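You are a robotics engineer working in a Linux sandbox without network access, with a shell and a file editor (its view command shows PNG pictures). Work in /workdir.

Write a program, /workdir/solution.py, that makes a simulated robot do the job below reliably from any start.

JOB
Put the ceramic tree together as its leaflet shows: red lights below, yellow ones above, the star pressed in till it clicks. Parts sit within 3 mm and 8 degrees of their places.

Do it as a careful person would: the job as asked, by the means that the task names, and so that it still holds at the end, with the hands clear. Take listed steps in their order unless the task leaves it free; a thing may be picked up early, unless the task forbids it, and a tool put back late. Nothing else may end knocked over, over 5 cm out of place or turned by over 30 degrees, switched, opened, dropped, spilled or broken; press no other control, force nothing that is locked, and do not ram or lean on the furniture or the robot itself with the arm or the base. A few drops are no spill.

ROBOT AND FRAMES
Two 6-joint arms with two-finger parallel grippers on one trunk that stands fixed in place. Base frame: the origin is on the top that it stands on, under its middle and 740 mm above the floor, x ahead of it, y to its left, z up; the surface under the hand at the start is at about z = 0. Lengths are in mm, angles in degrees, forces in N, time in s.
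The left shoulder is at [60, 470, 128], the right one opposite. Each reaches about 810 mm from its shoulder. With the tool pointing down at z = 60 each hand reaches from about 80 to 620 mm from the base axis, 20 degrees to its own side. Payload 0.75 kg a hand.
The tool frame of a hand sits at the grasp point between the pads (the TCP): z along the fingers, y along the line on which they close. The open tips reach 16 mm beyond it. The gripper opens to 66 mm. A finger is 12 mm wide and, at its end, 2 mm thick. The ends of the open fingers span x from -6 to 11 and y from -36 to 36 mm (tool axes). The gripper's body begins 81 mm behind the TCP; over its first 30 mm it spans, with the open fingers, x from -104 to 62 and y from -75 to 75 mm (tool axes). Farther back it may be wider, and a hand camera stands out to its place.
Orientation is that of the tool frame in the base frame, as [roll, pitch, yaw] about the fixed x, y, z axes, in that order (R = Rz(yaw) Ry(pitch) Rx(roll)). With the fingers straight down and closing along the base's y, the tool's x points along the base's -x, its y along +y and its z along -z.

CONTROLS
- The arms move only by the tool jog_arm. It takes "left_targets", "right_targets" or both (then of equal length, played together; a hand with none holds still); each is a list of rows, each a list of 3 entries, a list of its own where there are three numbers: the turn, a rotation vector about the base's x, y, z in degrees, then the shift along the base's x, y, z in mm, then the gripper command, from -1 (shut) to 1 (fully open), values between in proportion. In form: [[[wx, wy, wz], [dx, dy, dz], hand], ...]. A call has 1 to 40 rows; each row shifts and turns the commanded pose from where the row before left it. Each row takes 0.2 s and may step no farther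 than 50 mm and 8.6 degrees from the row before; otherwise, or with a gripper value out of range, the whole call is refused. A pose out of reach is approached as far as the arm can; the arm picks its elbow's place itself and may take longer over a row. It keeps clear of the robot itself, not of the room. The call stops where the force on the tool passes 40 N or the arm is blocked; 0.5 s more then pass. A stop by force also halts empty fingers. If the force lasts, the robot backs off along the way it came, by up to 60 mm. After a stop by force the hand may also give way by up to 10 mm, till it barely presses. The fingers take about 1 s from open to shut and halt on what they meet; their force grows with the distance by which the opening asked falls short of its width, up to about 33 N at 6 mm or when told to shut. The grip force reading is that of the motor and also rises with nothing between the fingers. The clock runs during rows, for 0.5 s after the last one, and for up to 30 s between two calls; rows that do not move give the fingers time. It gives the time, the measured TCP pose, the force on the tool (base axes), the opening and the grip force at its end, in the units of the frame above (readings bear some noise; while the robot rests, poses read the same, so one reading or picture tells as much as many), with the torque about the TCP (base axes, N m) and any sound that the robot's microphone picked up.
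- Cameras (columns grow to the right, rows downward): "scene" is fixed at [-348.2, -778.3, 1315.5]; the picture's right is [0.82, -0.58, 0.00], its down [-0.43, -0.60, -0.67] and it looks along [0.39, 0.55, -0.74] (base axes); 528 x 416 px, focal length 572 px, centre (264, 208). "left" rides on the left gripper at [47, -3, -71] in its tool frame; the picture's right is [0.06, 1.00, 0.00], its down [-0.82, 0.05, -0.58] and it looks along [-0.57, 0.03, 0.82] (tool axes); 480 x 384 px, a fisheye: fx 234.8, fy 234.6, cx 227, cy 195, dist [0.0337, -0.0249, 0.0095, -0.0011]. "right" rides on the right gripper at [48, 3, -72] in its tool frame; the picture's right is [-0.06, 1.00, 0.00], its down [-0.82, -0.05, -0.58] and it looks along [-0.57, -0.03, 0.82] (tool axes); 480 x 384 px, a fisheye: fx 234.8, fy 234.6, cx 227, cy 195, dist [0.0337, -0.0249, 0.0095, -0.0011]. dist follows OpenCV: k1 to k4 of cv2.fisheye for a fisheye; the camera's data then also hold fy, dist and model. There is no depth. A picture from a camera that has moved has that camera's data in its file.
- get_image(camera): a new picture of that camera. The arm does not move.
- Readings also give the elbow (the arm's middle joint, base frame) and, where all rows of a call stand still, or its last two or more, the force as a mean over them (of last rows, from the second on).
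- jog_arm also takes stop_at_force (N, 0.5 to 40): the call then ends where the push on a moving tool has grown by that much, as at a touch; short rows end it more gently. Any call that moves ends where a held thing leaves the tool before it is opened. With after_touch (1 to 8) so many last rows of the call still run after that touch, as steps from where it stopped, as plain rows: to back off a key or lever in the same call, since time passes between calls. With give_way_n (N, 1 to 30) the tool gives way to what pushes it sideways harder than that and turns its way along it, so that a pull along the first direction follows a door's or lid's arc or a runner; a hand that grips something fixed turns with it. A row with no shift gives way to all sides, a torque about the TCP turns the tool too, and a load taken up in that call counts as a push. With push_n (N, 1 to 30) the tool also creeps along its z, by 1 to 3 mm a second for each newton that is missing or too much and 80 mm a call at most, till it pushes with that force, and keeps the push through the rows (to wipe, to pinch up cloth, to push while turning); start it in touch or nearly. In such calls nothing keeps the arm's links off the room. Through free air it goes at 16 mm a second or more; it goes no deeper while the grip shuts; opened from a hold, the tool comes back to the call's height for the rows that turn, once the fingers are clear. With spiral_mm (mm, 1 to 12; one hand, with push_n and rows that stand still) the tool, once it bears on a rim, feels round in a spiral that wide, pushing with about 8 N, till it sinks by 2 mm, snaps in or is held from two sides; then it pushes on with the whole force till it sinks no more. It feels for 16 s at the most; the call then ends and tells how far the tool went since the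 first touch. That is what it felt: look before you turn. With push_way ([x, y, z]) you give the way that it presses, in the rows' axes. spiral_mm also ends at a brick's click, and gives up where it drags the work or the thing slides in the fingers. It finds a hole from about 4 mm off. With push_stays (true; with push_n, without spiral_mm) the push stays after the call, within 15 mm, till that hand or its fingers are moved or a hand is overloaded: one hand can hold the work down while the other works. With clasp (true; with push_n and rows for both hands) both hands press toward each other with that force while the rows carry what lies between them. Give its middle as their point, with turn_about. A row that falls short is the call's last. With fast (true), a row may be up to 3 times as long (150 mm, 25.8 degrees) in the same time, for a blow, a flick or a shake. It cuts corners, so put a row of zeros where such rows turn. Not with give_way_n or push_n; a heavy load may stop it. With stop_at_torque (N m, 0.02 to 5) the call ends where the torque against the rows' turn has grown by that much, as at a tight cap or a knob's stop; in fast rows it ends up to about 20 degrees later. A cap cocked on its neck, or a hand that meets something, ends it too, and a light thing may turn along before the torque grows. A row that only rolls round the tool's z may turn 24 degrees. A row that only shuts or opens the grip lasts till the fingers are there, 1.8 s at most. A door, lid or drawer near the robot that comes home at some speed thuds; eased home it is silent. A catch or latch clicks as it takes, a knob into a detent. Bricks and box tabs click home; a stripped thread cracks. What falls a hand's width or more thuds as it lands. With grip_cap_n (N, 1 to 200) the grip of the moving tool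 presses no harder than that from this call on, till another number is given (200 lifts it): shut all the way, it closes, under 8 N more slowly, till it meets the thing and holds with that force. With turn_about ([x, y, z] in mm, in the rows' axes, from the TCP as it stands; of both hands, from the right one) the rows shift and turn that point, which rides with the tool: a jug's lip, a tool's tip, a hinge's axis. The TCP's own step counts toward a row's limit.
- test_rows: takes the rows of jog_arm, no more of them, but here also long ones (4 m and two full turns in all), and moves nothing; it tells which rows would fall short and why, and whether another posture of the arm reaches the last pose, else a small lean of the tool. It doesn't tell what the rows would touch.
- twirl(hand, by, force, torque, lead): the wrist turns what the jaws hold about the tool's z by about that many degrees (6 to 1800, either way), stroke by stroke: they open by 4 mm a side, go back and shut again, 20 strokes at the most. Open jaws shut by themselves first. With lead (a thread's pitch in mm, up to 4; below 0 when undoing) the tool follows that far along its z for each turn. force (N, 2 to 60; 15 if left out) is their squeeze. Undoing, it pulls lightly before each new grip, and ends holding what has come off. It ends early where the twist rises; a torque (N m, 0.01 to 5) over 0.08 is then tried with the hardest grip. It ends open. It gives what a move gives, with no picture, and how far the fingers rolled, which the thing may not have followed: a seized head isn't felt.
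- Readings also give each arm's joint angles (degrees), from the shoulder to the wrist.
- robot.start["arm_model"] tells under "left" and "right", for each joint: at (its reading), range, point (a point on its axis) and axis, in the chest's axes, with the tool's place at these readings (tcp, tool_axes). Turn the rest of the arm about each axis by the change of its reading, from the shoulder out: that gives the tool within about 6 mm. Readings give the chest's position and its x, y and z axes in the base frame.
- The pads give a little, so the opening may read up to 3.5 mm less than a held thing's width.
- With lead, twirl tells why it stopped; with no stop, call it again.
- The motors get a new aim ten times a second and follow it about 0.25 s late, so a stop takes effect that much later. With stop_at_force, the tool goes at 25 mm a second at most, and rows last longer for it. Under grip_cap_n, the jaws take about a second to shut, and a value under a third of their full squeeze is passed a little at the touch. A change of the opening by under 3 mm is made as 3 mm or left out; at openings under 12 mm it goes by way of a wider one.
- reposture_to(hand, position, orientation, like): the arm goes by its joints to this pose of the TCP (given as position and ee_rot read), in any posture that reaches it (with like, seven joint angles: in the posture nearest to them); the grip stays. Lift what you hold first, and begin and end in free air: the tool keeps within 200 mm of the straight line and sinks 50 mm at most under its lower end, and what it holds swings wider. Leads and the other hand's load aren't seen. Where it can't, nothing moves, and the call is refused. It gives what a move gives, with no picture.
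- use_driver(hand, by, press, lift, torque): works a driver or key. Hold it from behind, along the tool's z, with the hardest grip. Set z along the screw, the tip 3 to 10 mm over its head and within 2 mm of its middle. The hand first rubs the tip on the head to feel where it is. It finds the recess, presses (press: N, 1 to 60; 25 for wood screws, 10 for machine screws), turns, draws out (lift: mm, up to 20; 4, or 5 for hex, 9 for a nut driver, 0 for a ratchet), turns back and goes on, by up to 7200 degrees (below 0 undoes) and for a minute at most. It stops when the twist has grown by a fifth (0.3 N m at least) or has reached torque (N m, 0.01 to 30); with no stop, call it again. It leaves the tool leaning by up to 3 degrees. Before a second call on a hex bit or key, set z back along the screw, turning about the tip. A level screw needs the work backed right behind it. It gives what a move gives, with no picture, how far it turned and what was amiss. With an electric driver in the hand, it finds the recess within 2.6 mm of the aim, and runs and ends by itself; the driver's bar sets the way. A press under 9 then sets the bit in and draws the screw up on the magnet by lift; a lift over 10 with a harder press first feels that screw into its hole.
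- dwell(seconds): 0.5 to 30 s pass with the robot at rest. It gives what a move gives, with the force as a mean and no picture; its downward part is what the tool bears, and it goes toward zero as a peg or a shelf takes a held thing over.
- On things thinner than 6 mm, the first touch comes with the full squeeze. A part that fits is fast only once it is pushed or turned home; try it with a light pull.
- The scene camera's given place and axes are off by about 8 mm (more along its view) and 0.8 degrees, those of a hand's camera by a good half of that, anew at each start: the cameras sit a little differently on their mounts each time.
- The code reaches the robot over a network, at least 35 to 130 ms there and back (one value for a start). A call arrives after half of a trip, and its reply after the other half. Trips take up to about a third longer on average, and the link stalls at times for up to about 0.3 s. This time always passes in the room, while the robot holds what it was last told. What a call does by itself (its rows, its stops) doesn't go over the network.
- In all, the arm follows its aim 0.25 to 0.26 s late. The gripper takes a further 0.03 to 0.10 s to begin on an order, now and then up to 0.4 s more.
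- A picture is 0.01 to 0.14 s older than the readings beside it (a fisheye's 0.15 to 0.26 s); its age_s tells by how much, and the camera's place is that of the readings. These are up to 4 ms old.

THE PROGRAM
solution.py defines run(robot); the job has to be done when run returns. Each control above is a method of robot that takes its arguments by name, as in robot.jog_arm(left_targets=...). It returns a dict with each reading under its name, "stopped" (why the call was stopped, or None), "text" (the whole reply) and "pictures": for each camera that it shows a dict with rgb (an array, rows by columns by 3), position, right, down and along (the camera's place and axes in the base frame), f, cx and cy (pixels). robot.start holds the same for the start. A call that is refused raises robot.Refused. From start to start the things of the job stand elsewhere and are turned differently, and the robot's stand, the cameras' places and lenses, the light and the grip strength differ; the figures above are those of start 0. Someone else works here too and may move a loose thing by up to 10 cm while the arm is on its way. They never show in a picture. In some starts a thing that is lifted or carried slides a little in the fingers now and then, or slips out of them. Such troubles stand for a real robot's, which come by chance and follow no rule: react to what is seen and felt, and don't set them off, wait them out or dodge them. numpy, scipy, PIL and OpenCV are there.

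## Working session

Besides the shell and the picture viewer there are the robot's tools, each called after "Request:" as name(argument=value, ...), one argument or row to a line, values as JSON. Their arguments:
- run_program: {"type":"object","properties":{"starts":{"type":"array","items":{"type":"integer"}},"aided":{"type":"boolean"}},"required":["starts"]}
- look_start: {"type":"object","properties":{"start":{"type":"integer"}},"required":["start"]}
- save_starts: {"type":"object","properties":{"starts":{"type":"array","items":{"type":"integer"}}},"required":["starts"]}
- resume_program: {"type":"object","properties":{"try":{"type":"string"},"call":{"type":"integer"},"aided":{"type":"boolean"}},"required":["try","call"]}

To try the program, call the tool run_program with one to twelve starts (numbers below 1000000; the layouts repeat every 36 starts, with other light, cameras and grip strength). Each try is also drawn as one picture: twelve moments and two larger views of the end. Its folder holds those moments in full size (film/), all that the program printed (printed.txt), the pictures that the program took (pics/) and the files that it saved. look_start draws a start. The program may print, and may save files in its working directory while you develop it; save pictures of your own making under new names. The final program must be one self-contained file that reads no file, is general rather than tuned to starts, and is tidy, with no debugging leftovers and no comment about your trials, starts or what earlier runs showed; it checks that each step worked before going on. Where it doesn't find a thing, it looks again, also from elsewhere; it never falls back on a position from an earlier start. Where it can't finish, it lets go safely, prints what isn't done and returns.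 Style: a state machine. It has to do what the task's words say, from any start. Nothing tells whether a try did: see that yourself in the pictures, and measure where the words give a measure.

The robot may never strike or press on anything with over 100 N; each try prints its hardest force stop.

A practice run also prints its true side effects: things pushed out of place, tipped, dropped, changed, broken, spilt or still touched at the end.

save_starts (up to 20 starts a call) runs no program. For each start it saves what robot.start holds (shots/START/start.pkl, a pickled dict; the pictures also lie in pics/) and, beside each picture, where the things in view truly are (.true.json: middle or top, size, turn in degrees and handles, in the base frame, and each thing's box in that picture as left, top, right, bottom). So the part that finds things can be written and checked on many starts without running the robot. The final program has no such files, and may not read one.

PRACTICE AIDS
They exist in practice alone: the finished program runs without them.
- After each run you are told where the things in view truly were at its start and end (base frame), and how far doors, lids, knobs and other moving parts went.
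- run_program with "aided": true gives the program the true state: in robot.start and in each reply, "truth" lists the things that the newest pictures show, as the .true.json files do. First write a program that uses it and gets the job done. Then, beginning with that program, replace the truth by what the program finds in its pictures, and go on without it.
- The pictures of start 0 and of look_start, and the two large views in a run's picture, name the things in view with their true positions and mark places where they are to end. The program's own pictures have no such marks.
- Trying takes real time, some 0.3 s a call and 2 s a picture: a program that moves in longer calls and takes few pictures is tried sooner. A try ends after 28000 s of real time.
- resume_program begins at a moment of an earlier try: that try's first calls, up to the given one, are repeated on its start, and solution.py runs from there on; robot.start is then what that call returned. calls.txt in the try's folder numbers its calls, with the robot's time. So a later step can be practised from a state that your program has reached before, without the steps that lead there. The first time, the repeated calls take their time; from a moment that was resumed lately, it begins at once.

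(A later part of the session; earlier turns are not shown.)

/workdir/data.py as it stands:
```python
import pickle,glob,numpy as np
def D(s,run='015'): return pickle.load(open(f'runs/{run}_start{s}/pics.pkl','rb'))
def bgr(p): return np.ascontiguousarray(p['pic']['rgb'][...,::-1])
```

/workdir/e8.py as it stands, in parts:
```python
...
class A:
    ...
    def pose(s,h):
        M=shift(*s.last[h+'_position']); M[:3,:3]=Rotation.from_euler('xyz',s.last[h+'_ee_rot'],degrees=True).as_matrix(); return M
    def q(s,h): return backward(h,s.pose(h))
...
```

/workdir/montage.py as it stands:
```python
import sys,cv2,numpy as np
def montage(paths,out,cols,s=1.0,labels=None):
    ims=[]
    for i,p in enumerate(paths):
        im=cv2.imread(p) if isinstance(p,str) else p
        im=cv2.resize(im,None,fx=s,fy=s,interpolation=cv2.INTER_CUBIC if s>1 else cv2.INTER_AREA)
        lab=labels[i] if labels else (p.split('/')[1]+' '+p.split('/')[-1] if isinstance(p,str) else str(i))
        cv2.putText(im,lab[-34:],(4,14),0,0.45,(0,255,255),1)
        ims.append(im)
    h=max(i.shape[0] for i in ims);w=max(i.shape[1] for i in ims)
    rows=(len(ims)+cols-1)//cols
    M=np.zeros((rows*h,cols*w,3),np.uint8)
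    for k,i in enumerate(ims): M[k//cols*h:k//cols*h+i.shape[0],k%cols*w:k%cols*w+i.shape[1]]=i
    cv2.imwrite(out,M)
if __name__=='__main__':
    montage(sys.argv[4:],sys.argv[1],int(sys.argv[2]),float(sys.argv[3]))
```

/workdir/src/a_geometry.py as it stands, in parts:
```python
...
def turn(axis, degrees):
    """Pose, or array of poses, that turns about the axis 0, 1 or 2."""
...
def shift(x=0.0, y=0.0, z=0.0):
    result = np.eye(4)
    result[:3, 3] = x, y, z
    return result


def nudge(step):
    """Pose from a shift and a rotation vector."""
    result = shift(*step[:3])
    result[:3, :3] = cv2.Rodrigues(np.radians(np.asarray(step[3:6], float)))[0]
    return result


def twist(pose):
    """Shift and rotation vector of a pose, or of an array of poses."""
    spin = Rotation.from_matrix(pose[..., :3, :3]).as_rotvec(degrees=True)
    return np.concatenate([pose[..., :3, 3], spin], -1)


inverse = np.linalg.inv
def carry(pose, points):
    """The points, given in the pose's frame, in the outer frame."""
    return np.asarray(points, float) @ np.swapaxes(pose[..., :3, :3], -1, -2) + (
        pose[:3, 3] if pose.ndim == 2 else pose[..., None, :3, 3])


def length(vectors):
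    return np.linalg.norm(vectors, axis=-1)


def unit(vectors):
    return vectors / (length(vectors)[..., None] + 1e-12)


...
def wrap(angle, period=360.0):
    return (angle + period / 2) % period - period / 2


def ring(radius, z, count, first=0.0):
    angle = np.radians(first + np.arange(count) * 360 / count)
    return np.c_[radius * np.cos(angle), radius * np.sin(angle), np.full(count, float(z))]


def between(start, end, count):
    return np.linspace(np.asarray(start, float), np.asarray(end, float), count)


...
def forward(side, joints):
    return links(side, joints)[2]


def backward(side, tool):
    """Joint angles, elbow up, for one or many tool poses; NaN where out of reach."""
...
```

View /workdir/tmp/a.png

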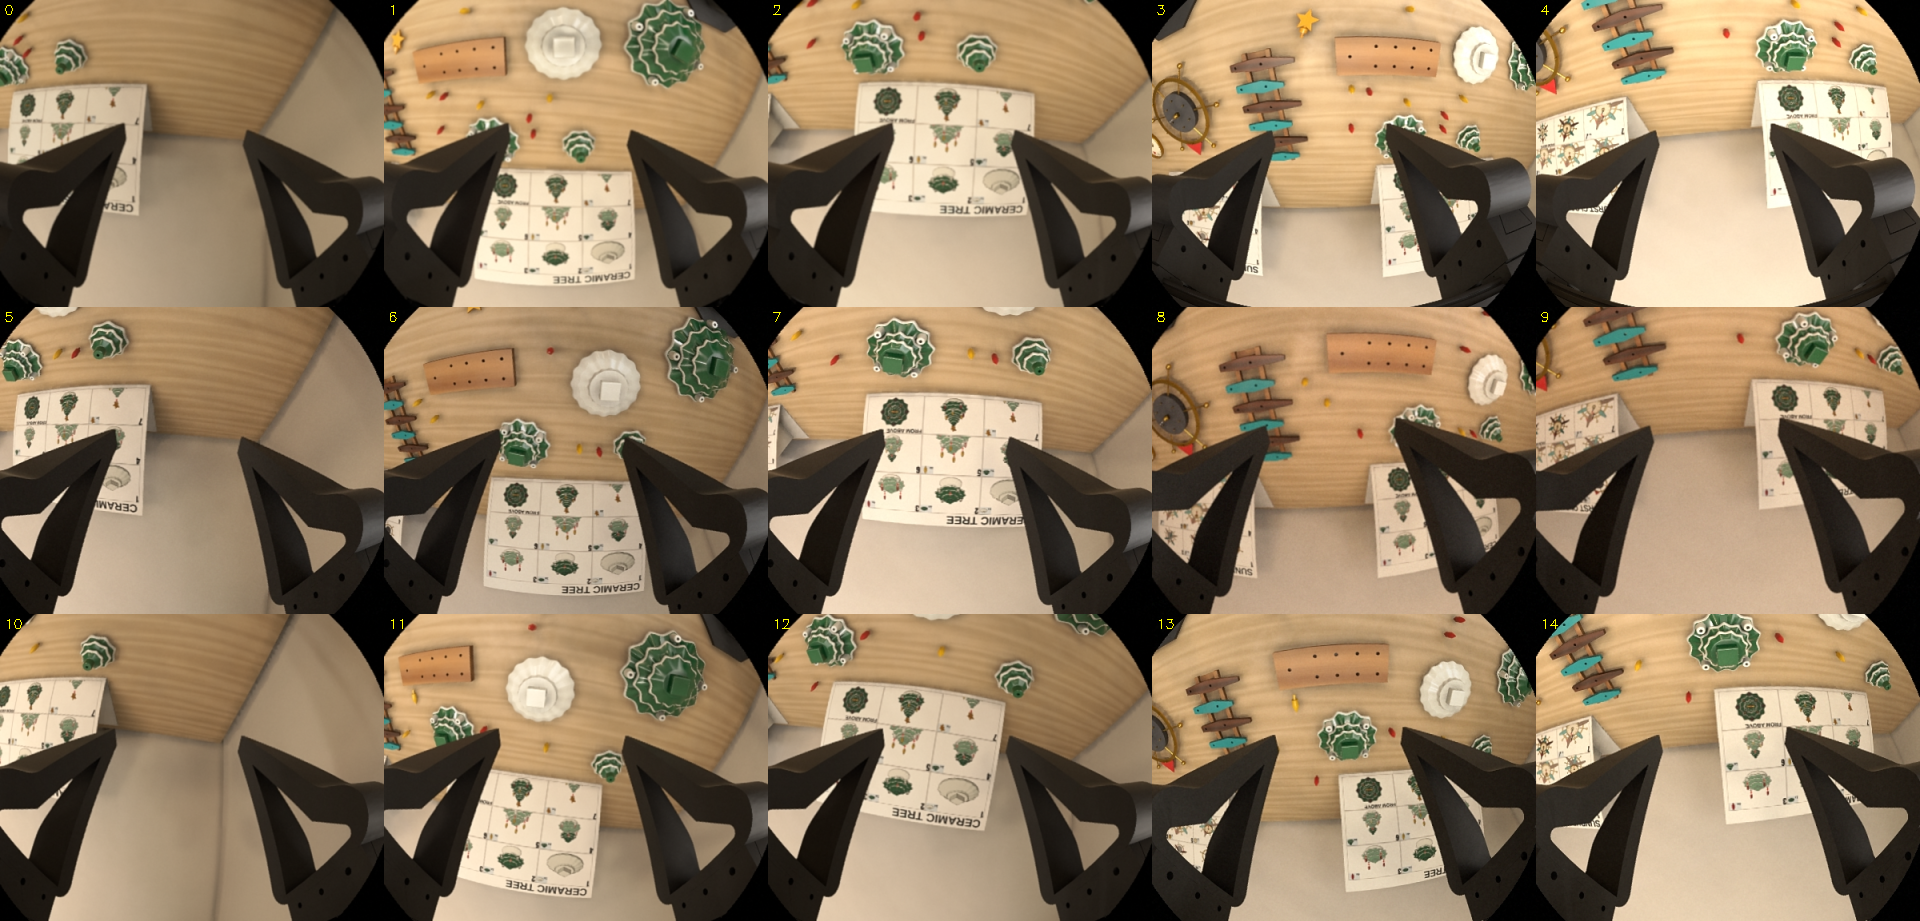

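View /workdir/tmp/b.png

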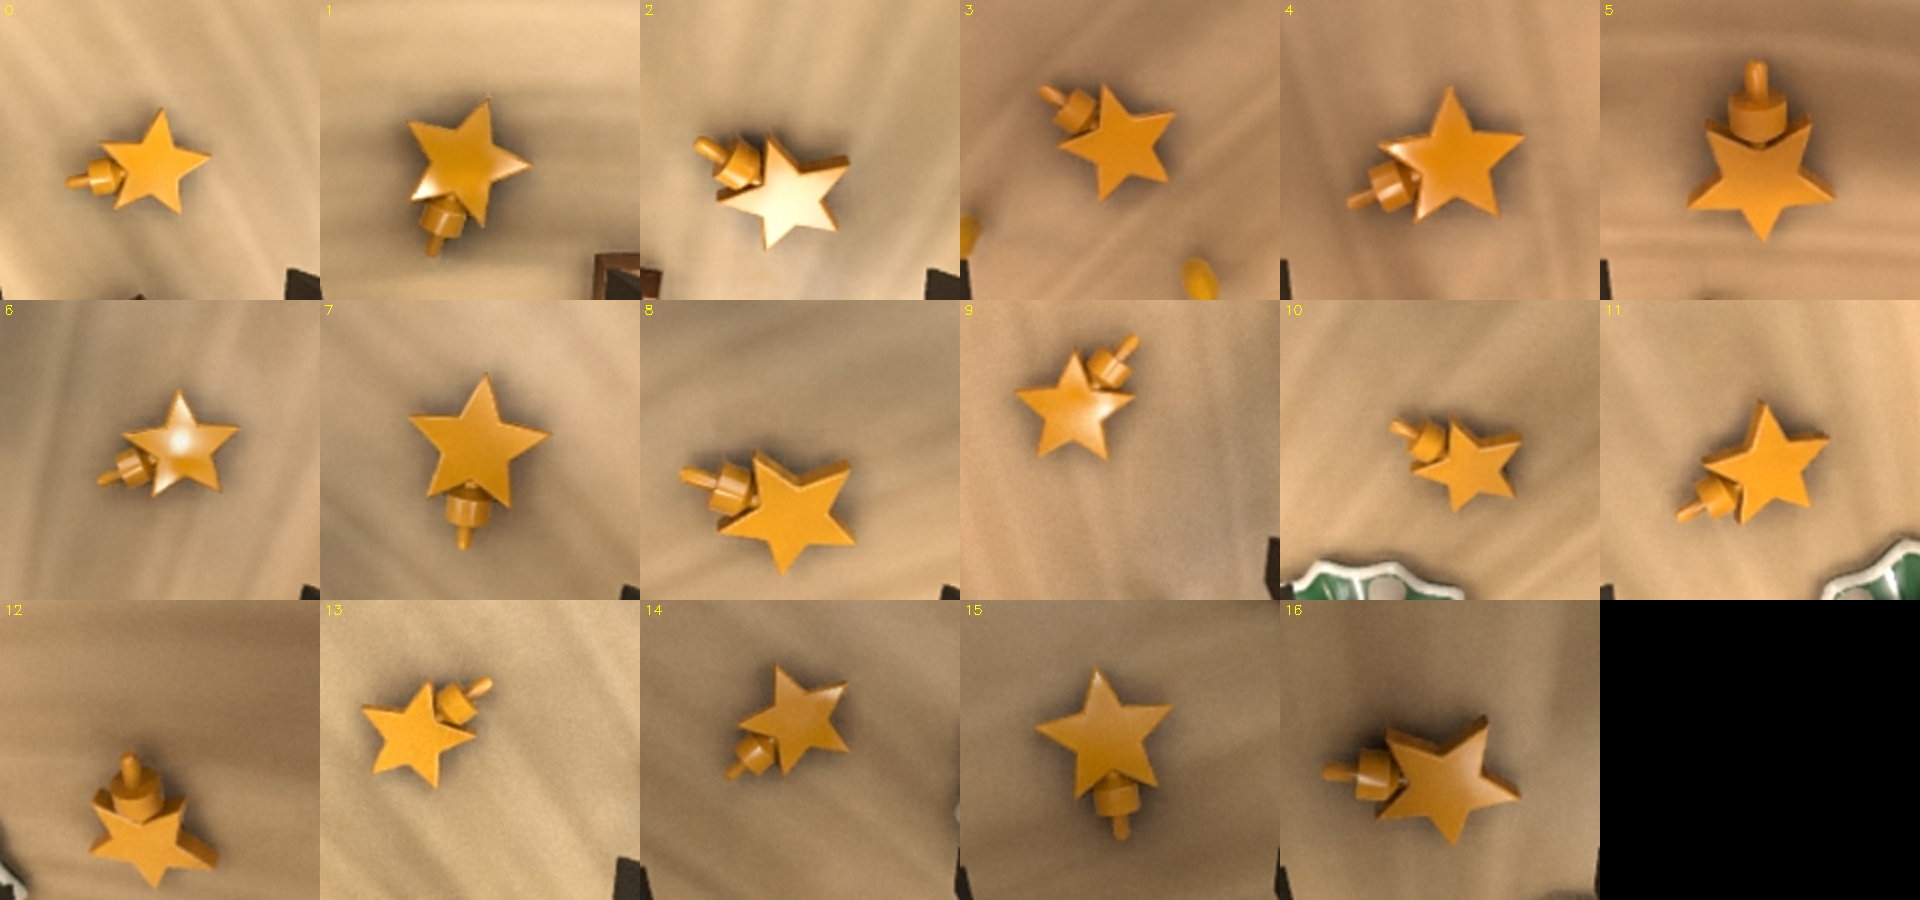

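```bash
cd /workdir && cat > src/b_shapes.py <<'E'


# ------------------------------------------------------------------------------------ shapes
# Every shape tells which of its edges a camera at `eye` (in the shape's frame) can see, as
# points with tangents, and how such an edge looks in a picture.

TENON_WIDTH, TENON_HEIGHT, STEM_LENGTH = 34.0, 15.0, 10.0


def lathe(*profile):
    return np.concatenate([ring(radius, z, 32) for radius, z in profile])


def scalloped(count, phase, tip, valley, sharpness, z, places):
    """Points on a scalloped rim; places are counted in scallops from a tip."""
    radius = valley + (tip - valley) * (1 - 2 * np.abs(wrap(places, 1))) ** sharpness
    angle = 2 * np.pi * (places + phase) / count
    return np.c_[radius * np.cos(angle), radius * np.sin(angle), np.full(len(places), float(z))]


class Scalloped:
    """A round ceramic part: scalloped rims, a top to hold it by, and maybe four sockets."""

    def __init__(self, name, count, rims, body, look="ridge", sockets=np.zeros((0, 3))):
        self.name, self.count, self.rims, self.look, self.sockets = name, count, rims, look, sockets
        self.channel = "blue" if look == "ridge" else "white"
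        self.body = np.array(body, float)
        self.radius, self.height = self.body[:, 0].max(), self.body[-1, 1]
        self.middle = np.array([0, 0, 0.4 * self.height])
        self.pieces = [lathe(*body)]
        places = (np.arange(count)[:, None] + [0.09, 0.21, 0.35, 0.5, 0.65, 0.79, 0.91]).ravel()
        self.points, ahead = (np.concatenate([scalloped(count, *rim, at) for rim in rims])
                              for at in (places, places + 0.01))
        self.tangents = unit(ahead - self.points)

    def edges(self, eye):
        sight = self.points[:, None] + unit(eye - self.points)[:, None] * np.arange(5, 80, 2.0)[:, None]
        solid = np.interp(sight[..., 2], self.body[:, 1], self.body[:, 0], left=0, right=0)
        hidden = (length(sight[..., :2]) < solid) & (sight[..., 2] > self.points[:, None, 2] + 4)
        for socket in self.sockets:
            hidden |= (length(sight[..., :2] - socket[:2]) < 9) & (sight[..., 2] < socket[2] + 1)
        seen = ~hidden.any(1)
        return self.points[seen], self.tangents[seen]


class Peg:
    """A small part on a stem, made of convex pieces and known by its silhouette."""

    channel = "warm"

    def __init__(self, name, pieces, look, middle, lying, spacing):
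        self.name, self.pieces, self.look, self.spacing = name, pieces, look, spacing
        self.middle = np.array([0.0, 0.0, middle])
        self.lying = lying
        self.height = max(piece[:, 2].max() for piece in pieces)
        self.radius = max(piece[:, 0].max() for piece in pieces)

    def edges(self, eye):
        ahead = unit(self.middle - eye)
        right = unit(np.cross(ahead, np.eye(3)[np.abs(ahead).argmin()]))
        axes = np.c_[right, np.cross(ahead, right)] * length(self.middle - eye)

        def flat(points):
            return ((points - eye) @ axes / ((points - eye) @ ahead)[:, None]).astype(np.float32)

        hulls = [piece[cv2.convexHull(flat(piece), returnPoints=False).ravel()] for piece in self.pieces]
        points, tangents = [], []
        for hull in hulls:
            loop = np.r_[hull, hull[:1]]
            run = np.r_[0, np.cumsum(length(np.diff(flat(loop), axis=0)))]
            at = np.arange(0, run[-1], self.spacing)
            behind, here, beyond = (np.stack([np.interp((at + step) % run[-1], run, c) for c in loop.T], -1)
                                    for step in (-0.8, 0, 0.8))
            keep = length(flat(beyond) - flat(behind)) > 1.45
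            for other in hulls:
                if other is not hull:
                    corners = flat(other)
                    keep &= np.array([cv2.pointPolygonTest(corners, p, True) < -0.8 for p in flat(here).tolist()])
            points.append(here[keep])
            tangents.append(unit(beyond - behind)[keep])
        return np.concatenate(points), np.concatenate(tangents)


class Fingers:
    """The dark fingers as their own hand's camera sees them, in the tool's frame."""

    channel, look, middle = "red", "outward", np.zeros(3)
    LINES = np.array([[(-23.9, 6.29, -48.3), (-0.8, -0.05, 17.0)], [(0.8, 0.08, 15.9), (8.9, 0.25, 16.3)],
                      [(8.4, 2.04, 16.6), (18.4, 23.1, -32.7)], [(6.9, 5.73, -28.6), (9.9, 6.86, -43.3)],
                      [(12.7, 6.97, -46.0), (20.1, 7.93, -54.0)], [(20.4, 7.79, -56.0), (8.8, 7.85, -55.9)]])
    COUNTS = (14, 4, 12, 4, 5, 6)

    def __init__(self, opening):
        self.lines = self.LINES + [0, opening / 2, 0]

    def edges(self, eye):
        points = np.concatenate([between(*line, n) for line, n in zip(self.lines, self.COUNTS)])
        tangents = np.repeat(unit(self.lines[:, 1] - self.lines[:, 0]), self.COUNTS, 0)
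        return np.r_[points, points * [1, -1, 1]], np.r_[tangents, tangents * [-1, 1, -1]]


def star_points(radius, notch, thickness, height):
    """The five points of the star, each a convex piece."""
    kite = np.array([(0, 0), (notch, -36), (radius, 0), (notch, 36)])
    pieces = []
    for angle in range(0, 360, 72):
        direction = np.radians(kite[:, 1] + angle)
        face = np.c_[kite[:, 0] * np.sin(direction), np.zeros(4), height + kite[:, 0] * np.cos(direction)]
        pieces.append(np.r_[face + [0, thickness / 2, 0], face - [0, thickness / 2, 0]])
    return pieces


STEM = lathe((1.4, 0), (2.4, 1.5), (2.4, STEM_LENGTH))
BULB = lathe((5.7, 10), (6.0, 20), (5.7, 24), (3.4, 32), (0.5, 38))

BASE = Scalloped("base", 16, [(0, 65.5, 62.0, 1.0, 4.0)], look="outward",
                 body=[(65, 0), (60, 8), (38, 36), (22, 37), (22, 51)])
LARGE = Scalloped("large tier", 12,
                  [(0, 93.3, 82.1, 1.9, 9.3), (0.5, 72.1, 63.6, 1.9, 22.2), (0, 49.9, 44.5, 1.9, 39.4)],
                  body=[(89, 0), (88, 10), (70, 20), (70, 24), (49, 37), (49, 41), (26, 50), (22, 51), (22, 65)],
                  sockets=ring(79.0, 27.0, 4))
MEDIUM = Scalloped("medium tier", 12,
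                   [(0.5, 64.8, 58.6, 1.9, 9.2), (0, 46.6, 40.3, 1.9, 22.5), (0.5, 36.0, 33.1, 1.9, 37.3)],
                   body=[(63, 0), (62, 10), (46, 20), (46, 24), (36, 35), (36, 39), (26, 46), (22, 47), (22, 61)],
                   sockets=ring(53.0, 27.0, 4, 45))
SMALL = Scalloped("small tier", 8,
                  [(0, 40.1, 35.4, 1.9, 9.6), (0.5, 32.8, 29.2, 1.9, 22.7), (0, 22.6, 20.6, 1.9, 37.3)],
                  body=[(37, 0), (38, 10), (32, 20), (32, 24), (23, 35), (23, 39), (11, 47), (11, 60)])
RED, YELLOW = (Peg(name, [BULB, STEM], "outward", 21, shift(z=6) @ turn(1, 90), 1.3)
               for name in ("red light", "yellow light"))
STAR = Peg("star", [lathe((7, 10), (7, 20)), STEM] + star_points(22.5, 10, 7, 35), "either", 32,
           shift(z=8.4) @ turn(1, 94) @ turn(2, 90), 1.8)
E
cat > src/c_vision.py <<'E'


# ------------------------------------------------------------------------------------ vision

WOOD = np.array([1.0, 0.79, 0.58])


def sample(image, pixels):
    flat = np.asarray(pixels, np.float32).reshape(-1, np.shape(pixels)[-2], 2)
    values = cv2.remap(image, flat[..., 0], flat[..., 1], cv2.INTER_LINEAR, borderMode=cv2.BORDER_REPLICATE)
    return values.reshape(np.shape(pixels)[:-1] + image.shape[2:])


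def blur(image, sigma):
    return cv2.GaussianBlur(image.astype(np.float32), (0, 0), sigma)


def grow(mask, pixels):
    disc = cv2.getStructuringElement(cv2.MORPH_ELLIPSE, (2 * abs(pixels) + 1,) * 2)
    return (cv2.dilate if pixels > 0 else cv2.erode)(mask.astype(np.uint8), disc) > 0


class Lens:
    """A hand camera's fisheye."""

    def __init__(self, picture):
        self.size = picture["rgb"].shape[:2]
        self.focal = np.array([picture["f"], picture["fy"]])
        self.centre = np.array([picture["cx"], picture["cy"]])
        self.terms = np.r_[picture["dist"][::-1], 1]
        self.pixels = np.stack(np.mgrid[:self.size[0], :self.size[1]][::-1], -1)
        self.dark_corners = length(self.pixels - self.centre) > 1.08 * picture["f"]

    def project(self, points):
        off_axis = length(points[..., :2]) + 1e-9
        angle = np.minimum(np.arctan2(off_axis, points[..., 2]), 1.5)
        scale = angle * np.polyval(self.terms, angle * angle) / off_axis
        return self.centre + self.focal * points[..., :2] * scale[..., None]

    def ray(self, pixels):
        flat = (np.asarray(pixels, float) - self.centre) / self.focal
        angle = reach = length(flat) + 1e-9
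        for _ in range(6):
            angle = reach / np.polyval(self.terms, angle * angle)
        return np.concatenate([flat * (np.sin(angle) / reach)[..., None], np.cos(angle)[..., None]], -1)

    def silhouette(self, shape, pose):
        """Mask of a shape whose pose is given in the camera's frame."""
        mask = np.zeros(self.size, np.uint8)
        for piece in shape.pieces:
            corners = np.round(self.project(carry(pose, piece)) * 8).astype(np.int32)
            cv2.fillConvexPoly(mask, cv2.convexHull(corners), 1, shift=3)
        return mask > 0

    def behind_fingers(self, mount, opening):
        """Mask of what the hand itself hides."""
        mask = self.dark_corners.astype(np.uint8)
        height, width = self.size
        mask[height - 45:] = 1
        lines = Fingers(opening).lines
        outline = np.concatenate([between(*line, 5) for line in lines[:3]])
        for mirror, border in ((1, width), (-1, 0)):
            edge = self.project(carry(inverse(mount), outline * [1, mirror, 1]))
            closing = [(border, edge[-1, 1] - 4), (border, height), (edge[0, 0], height)]
            cv2.fillPoly(mask, [np.round(np.r_[edge, closing]).astype(np.int32)], 1)
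        return mask > 0


class View:
    """A hand camera's picture, with the arm's state at that moment."""

    def __init__(self, arm, rgb):
        self.arm, self.lens, self.joints, self.opening = arm, arm.lens, arm.joints, arm.opening
        self.rgb = rgb.astype(np.float32) * arm.white_balance.astype(np.float32)
        red, _, blue = np.moveaxis(self.rgb, -1, 0)
        self.channels = {"red": -red, "blue": blue.copy(), "warm": red - 1.7 * blue, "white": 1.7 * blue - red}
        self.hand_mask = grow(self.lens.behind_fingers(arm.mount, self.opening), 2)
        self.mask = self.hand_mask
        if arm.load:
            load = self.lens.silhouette(arm.load.shape, inverse(arm.mount) @ arm.load.pose)
            self.mask = self.mask | grow(load, 4)

    @property
    def camera(self):
        return self.arm.tool_at(self.joints) @ self.arm.mount

    def project(self, points):
        return self.lens.project(carry(inverse(self.camera), points))

    def on_level(self, pixels, z):
        """Where the pixels' rays meet the level z."""
        camera = self.camera
        rays = self.lens.ray(pixels) @ camera[:3, :3].T
        return camera[:3, 3] + rays * ((z - camera[2, 3]) / np.minimum(rays[..., 2], -0.05))[..., None]

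    def shows(self, pixels, mask=None):
        inside = ((pixels > 4) & (pixels < np.array(self.lens.size[::-1]) - 5)).all(-1)
        hidden = (self.mask if mask is None else mask).astype(np.float32)
        return inside & (sample(hidden, pixels) < 0.1)

    def colour(self, name):
        """Mask of the pixels that have this colour."""
        red, green, blue = np.moveaxis(blur(self.rgb, 0.8) + 4, -1, 0)
        return ~self.mask & {
            "green": lambda: (green > 1.15 * red) & (green > 1.18 * blue),
            "white": lambda: (blue > 0.76 * red) & (green < 1.12 * red) & (red > 85),
            "wood": lambda: (blue < 0.74 * red) & (green < red) & (red > 40),
            "red": lambda: (green < 0.52 * red) & (red > 55),
            "yellow": lambda: (blue < 0.5 * green) & (blue < 0.36 * red) & (green > 0.52 * red) & (red > 55),
        }[name]()


def find_edges(view, shape, pixels, normals, reach):
    """How far along their normals the shape's edges lie from the pixels, and which were found."""
    steps = np.arange(-reach - 5, reach + 5.01, 0.5)
    along = normals[:, ::-1] * [1, -1]
    image = view.channels[shape.channel]
    profiles = np.mean([sample(image, (pixels + along * aside)[:, None] + normals[:, None] * steps[:, None])
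                        for aside in (-0.8, 0, 0.8)], 0)
    if shape.look == "ridge":
        response = -9 * gaussian_filter1d(profiles, 3, axis=1, order=2)
    else:
        response = -2 * gaussian_filter1d(profiles, 1.6, axis=1, order=1)
        if shape.look == "either":
            response = np.abs(response)
    if shape.channel == "red":
        response = response * 75 / (25 - np.roll(profiles, 5, axis=1))
    before, here, after = response[:, :-2], response[:, 1:-1], response[:, 2:]
    steps = steps[1:-1]
    peaks = (here >= before) & (here > after) & (here > 6) & (np.abs(steps) <= reach)
    merit = np.where(peaks, here * np.exp(-(steps / reach / 1.3) ** 2), 0)
    best = np.arange(len(pixels)), merit.argmax(1)
    bend = np.minimum(before[best] - 2 * here[best] + after[best], -1e-6)
    return steps[best[1]] + 0.25 * (before[best] - after[best]) / bend, peaks[best]


class Fit:
    """A shape fitted to the edges in one view.

    The guess is given in the frame in which `camera` is, and `slack` says how far each of its six
    coordinates, taken about the shape's middle, may be off. `quality` is the share of the edges in
    sight that were found where the fitted pose has them.
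    """

    def __init__(self, view, shape, guess, slack, reaches=(6, 4, 2, 2), camera=None, mask=None):
        camera = view.camera if camera is None else camera
        self.view, self.shape, self.mask = view, shape, view.mask if mask is None else mask
        self.quality = self.share_seen = 0.0
        middle = shift(*shape.middle)
        start = inverse(camera) @ guess @ middle
        step, weights = np.zeros(6), np.diag(1 / np.square(slack, dtype=float))
        for reach in reaches:
            pose = start @ nudge(step) @ inverse(middle)
            points, normals, targets, in_sight = self.measure(pose, reach)
            if len(points) < 10:
                self.quality = 0.0
                break

            def errors(at):
                pixels = view.lens.project(carry(start @ nudge(at), points - shape.middle))
                return ((pixels - targets) * normals).sum(1)

            for _ in range(3):
                error = errors(step)
                slopes = np.stack([errors(step + 0.01 * axis) - error for axis in np.eye(6)], 1) / 0.01
                trust = 1 / (1 + (error / (0.25 * reach)) ** 2) / (0.3 ** 2 * max(1, len(points) / 20))
                self.information = slopes.T * trust @ slopes
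                step = step - np.linalg.solve(self.information + weights, slopes.T * trust @ error + weights @ step)
            self.quality = (np.abs(errors(step)) < 1.0).sum() / in_sight
        self.in_camera = start @ nudge(step) @ inverse(middle)
        self.pose = camera @ self.in_camera

    def measure(self, pose, reach):
        points, tangents = self.shape.edges(inverse(pose)[:3, 3])
        if len(points) == 0:
            return points, None, None, 0
        pixels = self.view.lens.project(carry(pose, points))
        along = unit(self.view.lens.project(carry(pose, points + 0.1 * tangents)) - pixels)
        normals = along[:, ::-1] * [1, -1]
        if isinstance(self.shape, Scalloped):
            normals = -normals
        shown = self.view.shows(pixels, self.mask)
        offsets, found = find_edges(self.view, self.shape, pixels, normals, reach)
        found &= shown
        self.share_seen = shown.mean()
        return points[found], normals[found], (pixels + normals * offsets[:, None])[found], shown.sum()
E
cat > dev.py <<'E'
"""offline helpers"""
import pickle,glob,sys,os
for f in sorted(glob.glob('/workdir/src/[a-d]_*.py')): exec(open(f).read())
from montage import montage
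np.set_printoptions(precision=2,suppress=True,linewidth=200)
def readpose(r,h):
    M=shift(*r[h+'_position']); M[:3,:3]=Rotation.from_euler('xyz',r[h+'_ee_rot'],degrees=True).as_matrix(); return M
def campose(p):
    R=np.c_[p['right'],p['down'],p['along']]; u,_,v=np.linalg.svd(R); M=shift(*p['position']); M[:3,:3]=u@v; return M
def canvas(v,s=2): return cv2.resize(np.ascontiguousarray(np.clip(v.rgb,0,255).astype(np.uint8)[...,::-1]),None,fx=s,fy=s,interpolation=cv2.INTER_CUBIC)
def dots(im,uv,s=2,col=(255,0,255),r=1):
    for u in np.asarray(uv).reshape(-1,2):
        if np.all(np.abs(u)<2000): cv2.circle(im,tuple(np.round(((u+.5)*s-.5)*8).astype(int).tolist()),int(r*8),col,-1,cv2.LINE_AA,3)
def drawfit(f,s=2,im=None,col=(255,0,255),crop=None):
    im=canvas(f.view,s) if im is None else im
    P,_=f.shape.edges(inverse(f.in_camera)[:3,3]); u=f.view.lens.project(carry(f.in_camera,P)); dots(im,u,s,col)
    if crop:
        c=np.clip(u.mean(0),crop,[480-crop,384-crop]).astype(int); im=im[(c[1]-crop)*s:(c[1]+crop)*s,(c[0]-crop)*s:(c[0]+crop)*s]
    return im
E
cat > t1.py <<'E'
from dev import *
from data import *
class FA:
    load=None
    def __init__(s,h,P):
        s.side=h; p=P[0]; s.lens=Lens(p['pic']); s.white_balance=np.ones(3); s.mount=inverse(readpose(p['read'],h))@campose(p['pic'])
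    def tool_at(s,q): return forward(s.side,q)
    def view(s,p):
        s.joints=backward(s.side,readpose(p['read'],s.side)); s.opening=p['read'][s.side+'_opening']; return View(s,p['pic']['rgb'])
ims=[]
for s in (0,7,12,22,33,34):
    P,T=D(s)
    for h in ('left','right'):
        Q=[p for p in P if p['hand']==h]; a=FA(h,Q); out=[]
        for p in Q[:5]:
            v=a.view(p); f=Fit(v,Fingers(v.opening),np.eye(4),[4,4,6,.4,.4,.4],(24,16,10,6,3,2),camera=a.mount,mask=a.lens.dark_corners); out.append(np.r_[twist(f.pose),f.quality])
        out=np.array(out); print(s,h,out.mean(0),out.std(0))
        a.mount=inverse(f.in_camera); v=a.view(Q[7]); im=canvas(v,1); im[v.mask,2]=120; ims.append(im)
montage(ims[:6],'tmp/a.png',3,1)
E
python t1.py
```

```text
0 left [-4.35  2.22  1.18  0.42 -0.35  0.17  0.64] [0.01 0.02 0.03 0.05 0.01 0.03 0.01]
0 right [-6.35 -2.72  2.32 -0.05 -0.16  0.49  0.54] [1.34 1.4  3.7  0.08 0.15 0.61 0.07]
7 left [ 1.48  4.05 -6.23  0.04  0.03  0.01  0.7 ] [0.01 0.01 0.02 0.02 0.01 0.02 0.01]
7 right [-1.72 -1.25 -3.44 -0.15 -0.25 -0.23  0.63] [0.08 0.01 0.22 0.02 0.07 0.02 0.03]
12 left [-2.88 -1.85 -1.28  0.05 -0.33  0.3   0.63] [0.01 0.01 0.02 0.04 0.01 0.01 0.02]
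12 right [ 2.67 -0.77 -1.26  0.08 -0.44 -0.18  0.65] [0.04 0.01 0.13 0.02 0.04 0.01 0.02]
22 left [-10.3    0.18   4.8   -0.21  -0.25   0.61   0.67] [0.03 0.02 0.09 0.02 0.02 0.02 0.02]
22 right [-1.73 -4.44  1.03 -0.37  0.2  -0.09  0.63] [0.01 0.02 0.05 0.04 0.02 0.05 0.02]
33 left [ 1.49  0.48 -3.88  0.42  0.25 -0.21  0.65] [0.01 0.01 0.05 0.02 0.   0.02 0.01]
33 right [ 1.96  1.11  1.06 -0.08  0.14 -0.34  0.61] [0.02 0.01 0.06 0.01 0.04 0.01 0.02]
34 left [ 1.67 -2.64  0.62  0.39  0.05  0.34  0.64] [0.01 0.01 0.02 0.02 0.02 0.01 0.01]
34 right [ 3.54  2.5  -0.26  0.31  0.44 -0.45  0.62] [0.02 0.01 0.05 0.03 0.02 0.02 0.03]
```

```bash
cd /workdir; ls -la . src runs | head -100; cat src/a_geometry.py
```

```text
.:
total 148
drwxr-xr-x  8 agent agent 4096 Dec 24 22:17 .
drwxr-xr-x 22 root  root  4096 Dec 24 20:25 ..
-rw-r--r--  1 agent agent 1480 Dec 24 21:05 cal1.py
-rw-r--r--  1 agent agent  181 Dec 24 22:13 data.py
-rw-r--r--  1 agent agent 1225 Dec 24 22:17 dev.py
-rw-r--r--  1 agent agent 2096 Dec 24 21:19 e1.py
-rw-r--r--  1 agent agent 1015 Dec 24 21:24 e2.py
-rw-r--r--  1 agent agent 1356 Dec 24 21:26 e3.py
-rw-r--r--  1 agent agent 1289 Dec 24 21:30 e4.py
-rw-r--r--  1 agent agent 2599 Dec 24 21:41 e5.py
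-rw-r--r--  1 agent agent  956 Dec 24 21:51 e6.py
-rw-r--r--  1 agent agent  529 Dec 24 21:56 e7.py
-rw-r--r--  1 agent agent 3293 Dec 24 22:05 e8.py
-rw-r--r--  1 agent agent 4969 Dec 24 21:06 fing1.py
-rw-r--r--  1 agent agent 2611 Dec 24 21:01 geo1.py
-rw-r--r--  1 agent agent 6079 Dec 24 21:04 geo2.py
-rw-r--r--  1 agent agent  760 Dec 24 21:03 geo3.py
-rw-r--r--  1 agent agent 1370 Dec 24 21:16 kin.py
-rw-r--r--  1 agent agent 1773 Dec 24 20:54 lib0.py
-rw-r--r--  1 agent agent 2001 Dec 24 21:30 lib1.py
-rwxr-xr-x  1 agent agent   56 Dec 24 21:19 mk.sh
-rw-r--r--  1 agent agent  823 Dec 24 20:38 montage.py
drwxr-xr-x  2 agent agent 4096 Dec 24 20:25 pics
-rw-r--r--  1 agent agent 1106 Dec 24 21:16 plot.py
drwxr-xr-x 22 agent agent 4096 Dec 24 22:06 runs
drwxr-xr-x 38 agent agent 4096 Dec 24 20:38 shots
-rw-r--r--  1 agent agent 8136 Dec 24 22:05 solution.py
drwxr-xr-x  2 agent agent 4096 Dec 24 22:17 src
drwxr-xr-x  3 agent agent 4096 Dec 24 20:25 start0
-rw-r--r--  1 agent agent  804 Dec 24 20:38 summ.py
-rw-r--r--  1 agent agent  960 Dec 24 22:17 t1.py
drwxr-xr-x  2 agent agent 4096 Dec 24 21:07 tmp
-rw-r--r--  1 agent agent  332 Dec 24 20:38 tools_view.py
-rw-r--r--  1 agent agent 2070 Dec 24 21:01 vis0.py

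runs:
total 88
drwxr-xr-x 22 agent agent 4096 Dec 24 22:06 .
drwxr-xr-x  8 agent agent 4096 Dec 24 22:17 ..
drwxr-xr-x  3 agent agent 4096 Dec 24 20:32 002_start1
drwxr-xr-x  4 agent agent 4096 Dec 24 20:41 004_start0
drwxr-xr-x  4 agent agent 4096 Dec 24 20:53 005_start0
drwxr-xr-x  4 agent agent 4096 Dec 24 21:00 006_start25
drwxr-xr-x  4 agent agent 4096 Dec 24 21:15 007_start25
drwxr-xr-x  4 agent agent 4096 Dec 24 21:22 008_start25
drwxr-xr-x  4 agent agent 4096 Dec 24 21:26 009_start25
drwxr-xr-x  4 agent agent 4096 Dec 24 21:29 010_start25
drwxr-xr-x  4 agent agent 4096 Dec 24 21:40 011_start25
drwxr-xr-x  4 agent agent 4096 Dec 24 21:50 012_start25
drwxr-xr-x  4 agent agent 4096 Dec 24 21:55 013_start25
drwxr-xr-x  4 agent agent 4096 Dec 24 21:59 014_start25
drwxr-xr-x  4 agent agent 4096 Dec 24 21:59 014_start3
drwxr-xr-x  4 agent agent 4096 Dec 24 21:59 014_start44
drwxr-xr-x  4 agent agent 4096 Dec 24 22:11 015_start0
drwxr-xr-x  4 agent agent 4096 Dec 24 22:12 015_start12
drwxr-xr-x  4 agent agent 4096 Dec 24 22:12 015_start22
drwxr-xr-x  4 agent agent 4096 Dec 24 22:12 015_start33
drwxr-xr-x  4 agent agent 4096 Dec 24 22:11 015_start34
drwxr-xr-x  4 agent agent 4096 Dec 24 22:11 015_start7

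src:
total 36
drwxr-xr-x 2 agent agent 4096 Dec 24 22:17 .
drwxr-xr-x 8 agent agent 4096 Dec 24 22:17 ..
-rw-r--r-- 1 agent agent 4843 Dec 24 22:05 a_geometry.py
-rw-r--r-- 1 agent agent 6832 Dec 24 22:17 b_shapes.py
-rw-r--r-- 1 agent agent 8846 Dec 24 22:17 c_vision.py
"""Put the ceramic tree together: large tier, red lights, medium tier, yellow lights, small tier, star.

Lengths are in mm and angles in degrees. A pose is a 4 x 4 matrix in the base frame unless its
name says otherwise. A part's own frame has its origin under its middle and z along its axis.
"""
import itertools

import cv2
import numpy as np
from scipy.ndimage import gaussian_filter1d
from scipy.optimize import least_squares
from scipy.spatial.transform import Rotation


# ---------------------------------------------------------------------------------- geometry

def turn(axis, degrees):
    """Pose, or array of poses, that turns about the axis 0, 1 or 2."""
    angle = np.radians(np.asarray(degrees, float))
    i, j = (axis + 1) % 3, (axis + 2) % 3
    result = np.zeros(angle.shape + (4, 4))
    result[..., axis, axis] = result[..., 3, 3] = 1
    result[..., i, i] = result[..., j, j] = np.cos(angle)
    result[..., j, i] = np.sin(angle)
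    result[..., i, j] = -np.sin(angle)
    return result


def shift(x=0.0, y=0.0, z=0.0):
    result = np.eye(4)
    result[:3, 3] = x, y, z
    return result


def nudge(step):
    """Pose from a shift and a rotation vector."""
    result = shift(*step[:3])
    result[:3, :3] = cv2.Rodrigues(np.radians(np.asarray(step[3:6], float)))[0]
    return result


def twist(pose):
    """Shift and rotation vector of a pose, or of an array of poses."""
    spin = Rotation.from_matrix(pose[..., :3, :3]).as_rotvec(degrees=True)
    return np.concatenate([pose[..., :3, 3], spin], -1)


inverse = np.linalg.inv


def carry(pose, points):
    """The points, given in the pose's frame, in the outer frame."""
    return np.asarray(points, float) @ np.swapaxes(pose[..., :3, :3], -1, -2) + (
        pose[:3, 3] if pose.ndim == 2 else pose[..., None, :3, 3])


def length(vectors):
    return np.linalg.norm(vectors, axis=-1)


def unit(vectors):
    return vectors / (length(vectors)[..., None] + 1e-12)


def heading(vector):
    return np.degrees(np.arctan2(vector[1], vector[0]))


def lean(pose):
    """Angle between the pose's z and the vertical."""
    return np.degrees(np.arccos(np.clip(pose[2, 2], -1, 1)))


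def wrap(angle, period=360.0):
    return (angle + period / 2) % period - period / 2


def ring(radius, z, count, first=0.0):
    angle = np.radians(first + np.arange(count) * 360 / count)
    return np.c_[radius * np.cos(angle), radius * np.sin(angle), np.full(count, float(z))]


def between(start, end, count):
    return np.linspace(np.asarray(start, float), np.asarray(end, float), count)


def upright(pose, z=None):
    """The pose stood plumb, with its heading kept."""
    x, y, height = pose[:3, 3]
    return shift(x, y, height if z is None else z) @ turn(2, heading(pose[:, 0]))


def hand_down(yaw, tilt=0.0):
    """Tool pointing down, its camera looking toward yaw; a tilt lowers the camera's side."""
    return turn(2, yaw) @ turn(1, 180 - np.asarray(tilt, float))


# -------------------------------------------------------------------------------- kinematics

SHOULDERS = {"left": np.array([60.0, 470.0, 128.3]), "right": np.array([60.0, -470.0, 128.3])}
ELBOW_OFFSET, UPPER_ARM, FOREARM, HAND = 60.0, 300.0, 300.0, 200.0
JOINT_MIN = np.array([-150, -60, 24, -125, 14, -168])
JOINT_MAX = np.array([150, 67, 168, 125, 120, 168])


def links(side, joints):
    """Poses of the elbow, the wrist and the tool for one or many sets of joint angles."""
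    q = np.moveaxis(np.asarray(joints, float), -1, 0)
    elbow = shift(*SHOULDERS[side]) @ turn(2, q[0]) @ turn(1, q[1]) @ shift(ELBOW_OFFSET, 0, UPPER_ARM)
    wrist = elbow @ turn(1, q[2]) @ shift(z=FOREARM)
    return elbow, wrist, wrist @ turn(2, q[3]) @ turn(1, q[4]) @ turn(2, q[5]) @ shift(z=HAND)


def forward(side, joints):
    return links(side, joints)[2]


def backward(side, tool):
    """Joint angles, elbow up, for one or many tool poses; NaN where out of reach."""
    x, y, z = np.moveaxis(tool[..., :3, 3] - HAND * tool[..., :3, 2] - SHOULDERS[side], -1, 0)
    upper, bend = np.hypot(ELBOW_OFFSET, UPPER_ARM), np.arctan2(ELBOW_OFFSET, UPPER_ARM)
    cosine = (x * x + y * y + z * z - upper ** 2 - FOREARM ** 2) / (2 * upper * FOREARM)
    fold = np.arccos(np.where(np.abs(cosine) <= 1, cosine, np.nan))
    rise = np.arctan2(np.hypot(x, y), z) - np.arctan2(FOREARM * np.sin(fold), upper + FOREARM * np.cos(fold))
    q1, q2, q3 = np.degrees([np.arctan2(y, x), rise - bend, fold + bend])
    rest = turn(1, -q2 - q3) @ turn(2, -q1) @ tool
    wrist = np.degrees([np.arctan2(rest[..., 1, 2], rest[..., 0, 2]),
                        np.arccos(np.clip(rest[..., 2, 2], -1, 1)),
                        np.arctan2(rest[..., 2, 1], -rest[..., 2, 0])])
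    return np.stack([q1, q2, q3, *wrist], -1)


def within_limits(joints):
    return ((joints >= JOINT_MIN) & (joints <= JOINT_MAX)).all(-1)
```

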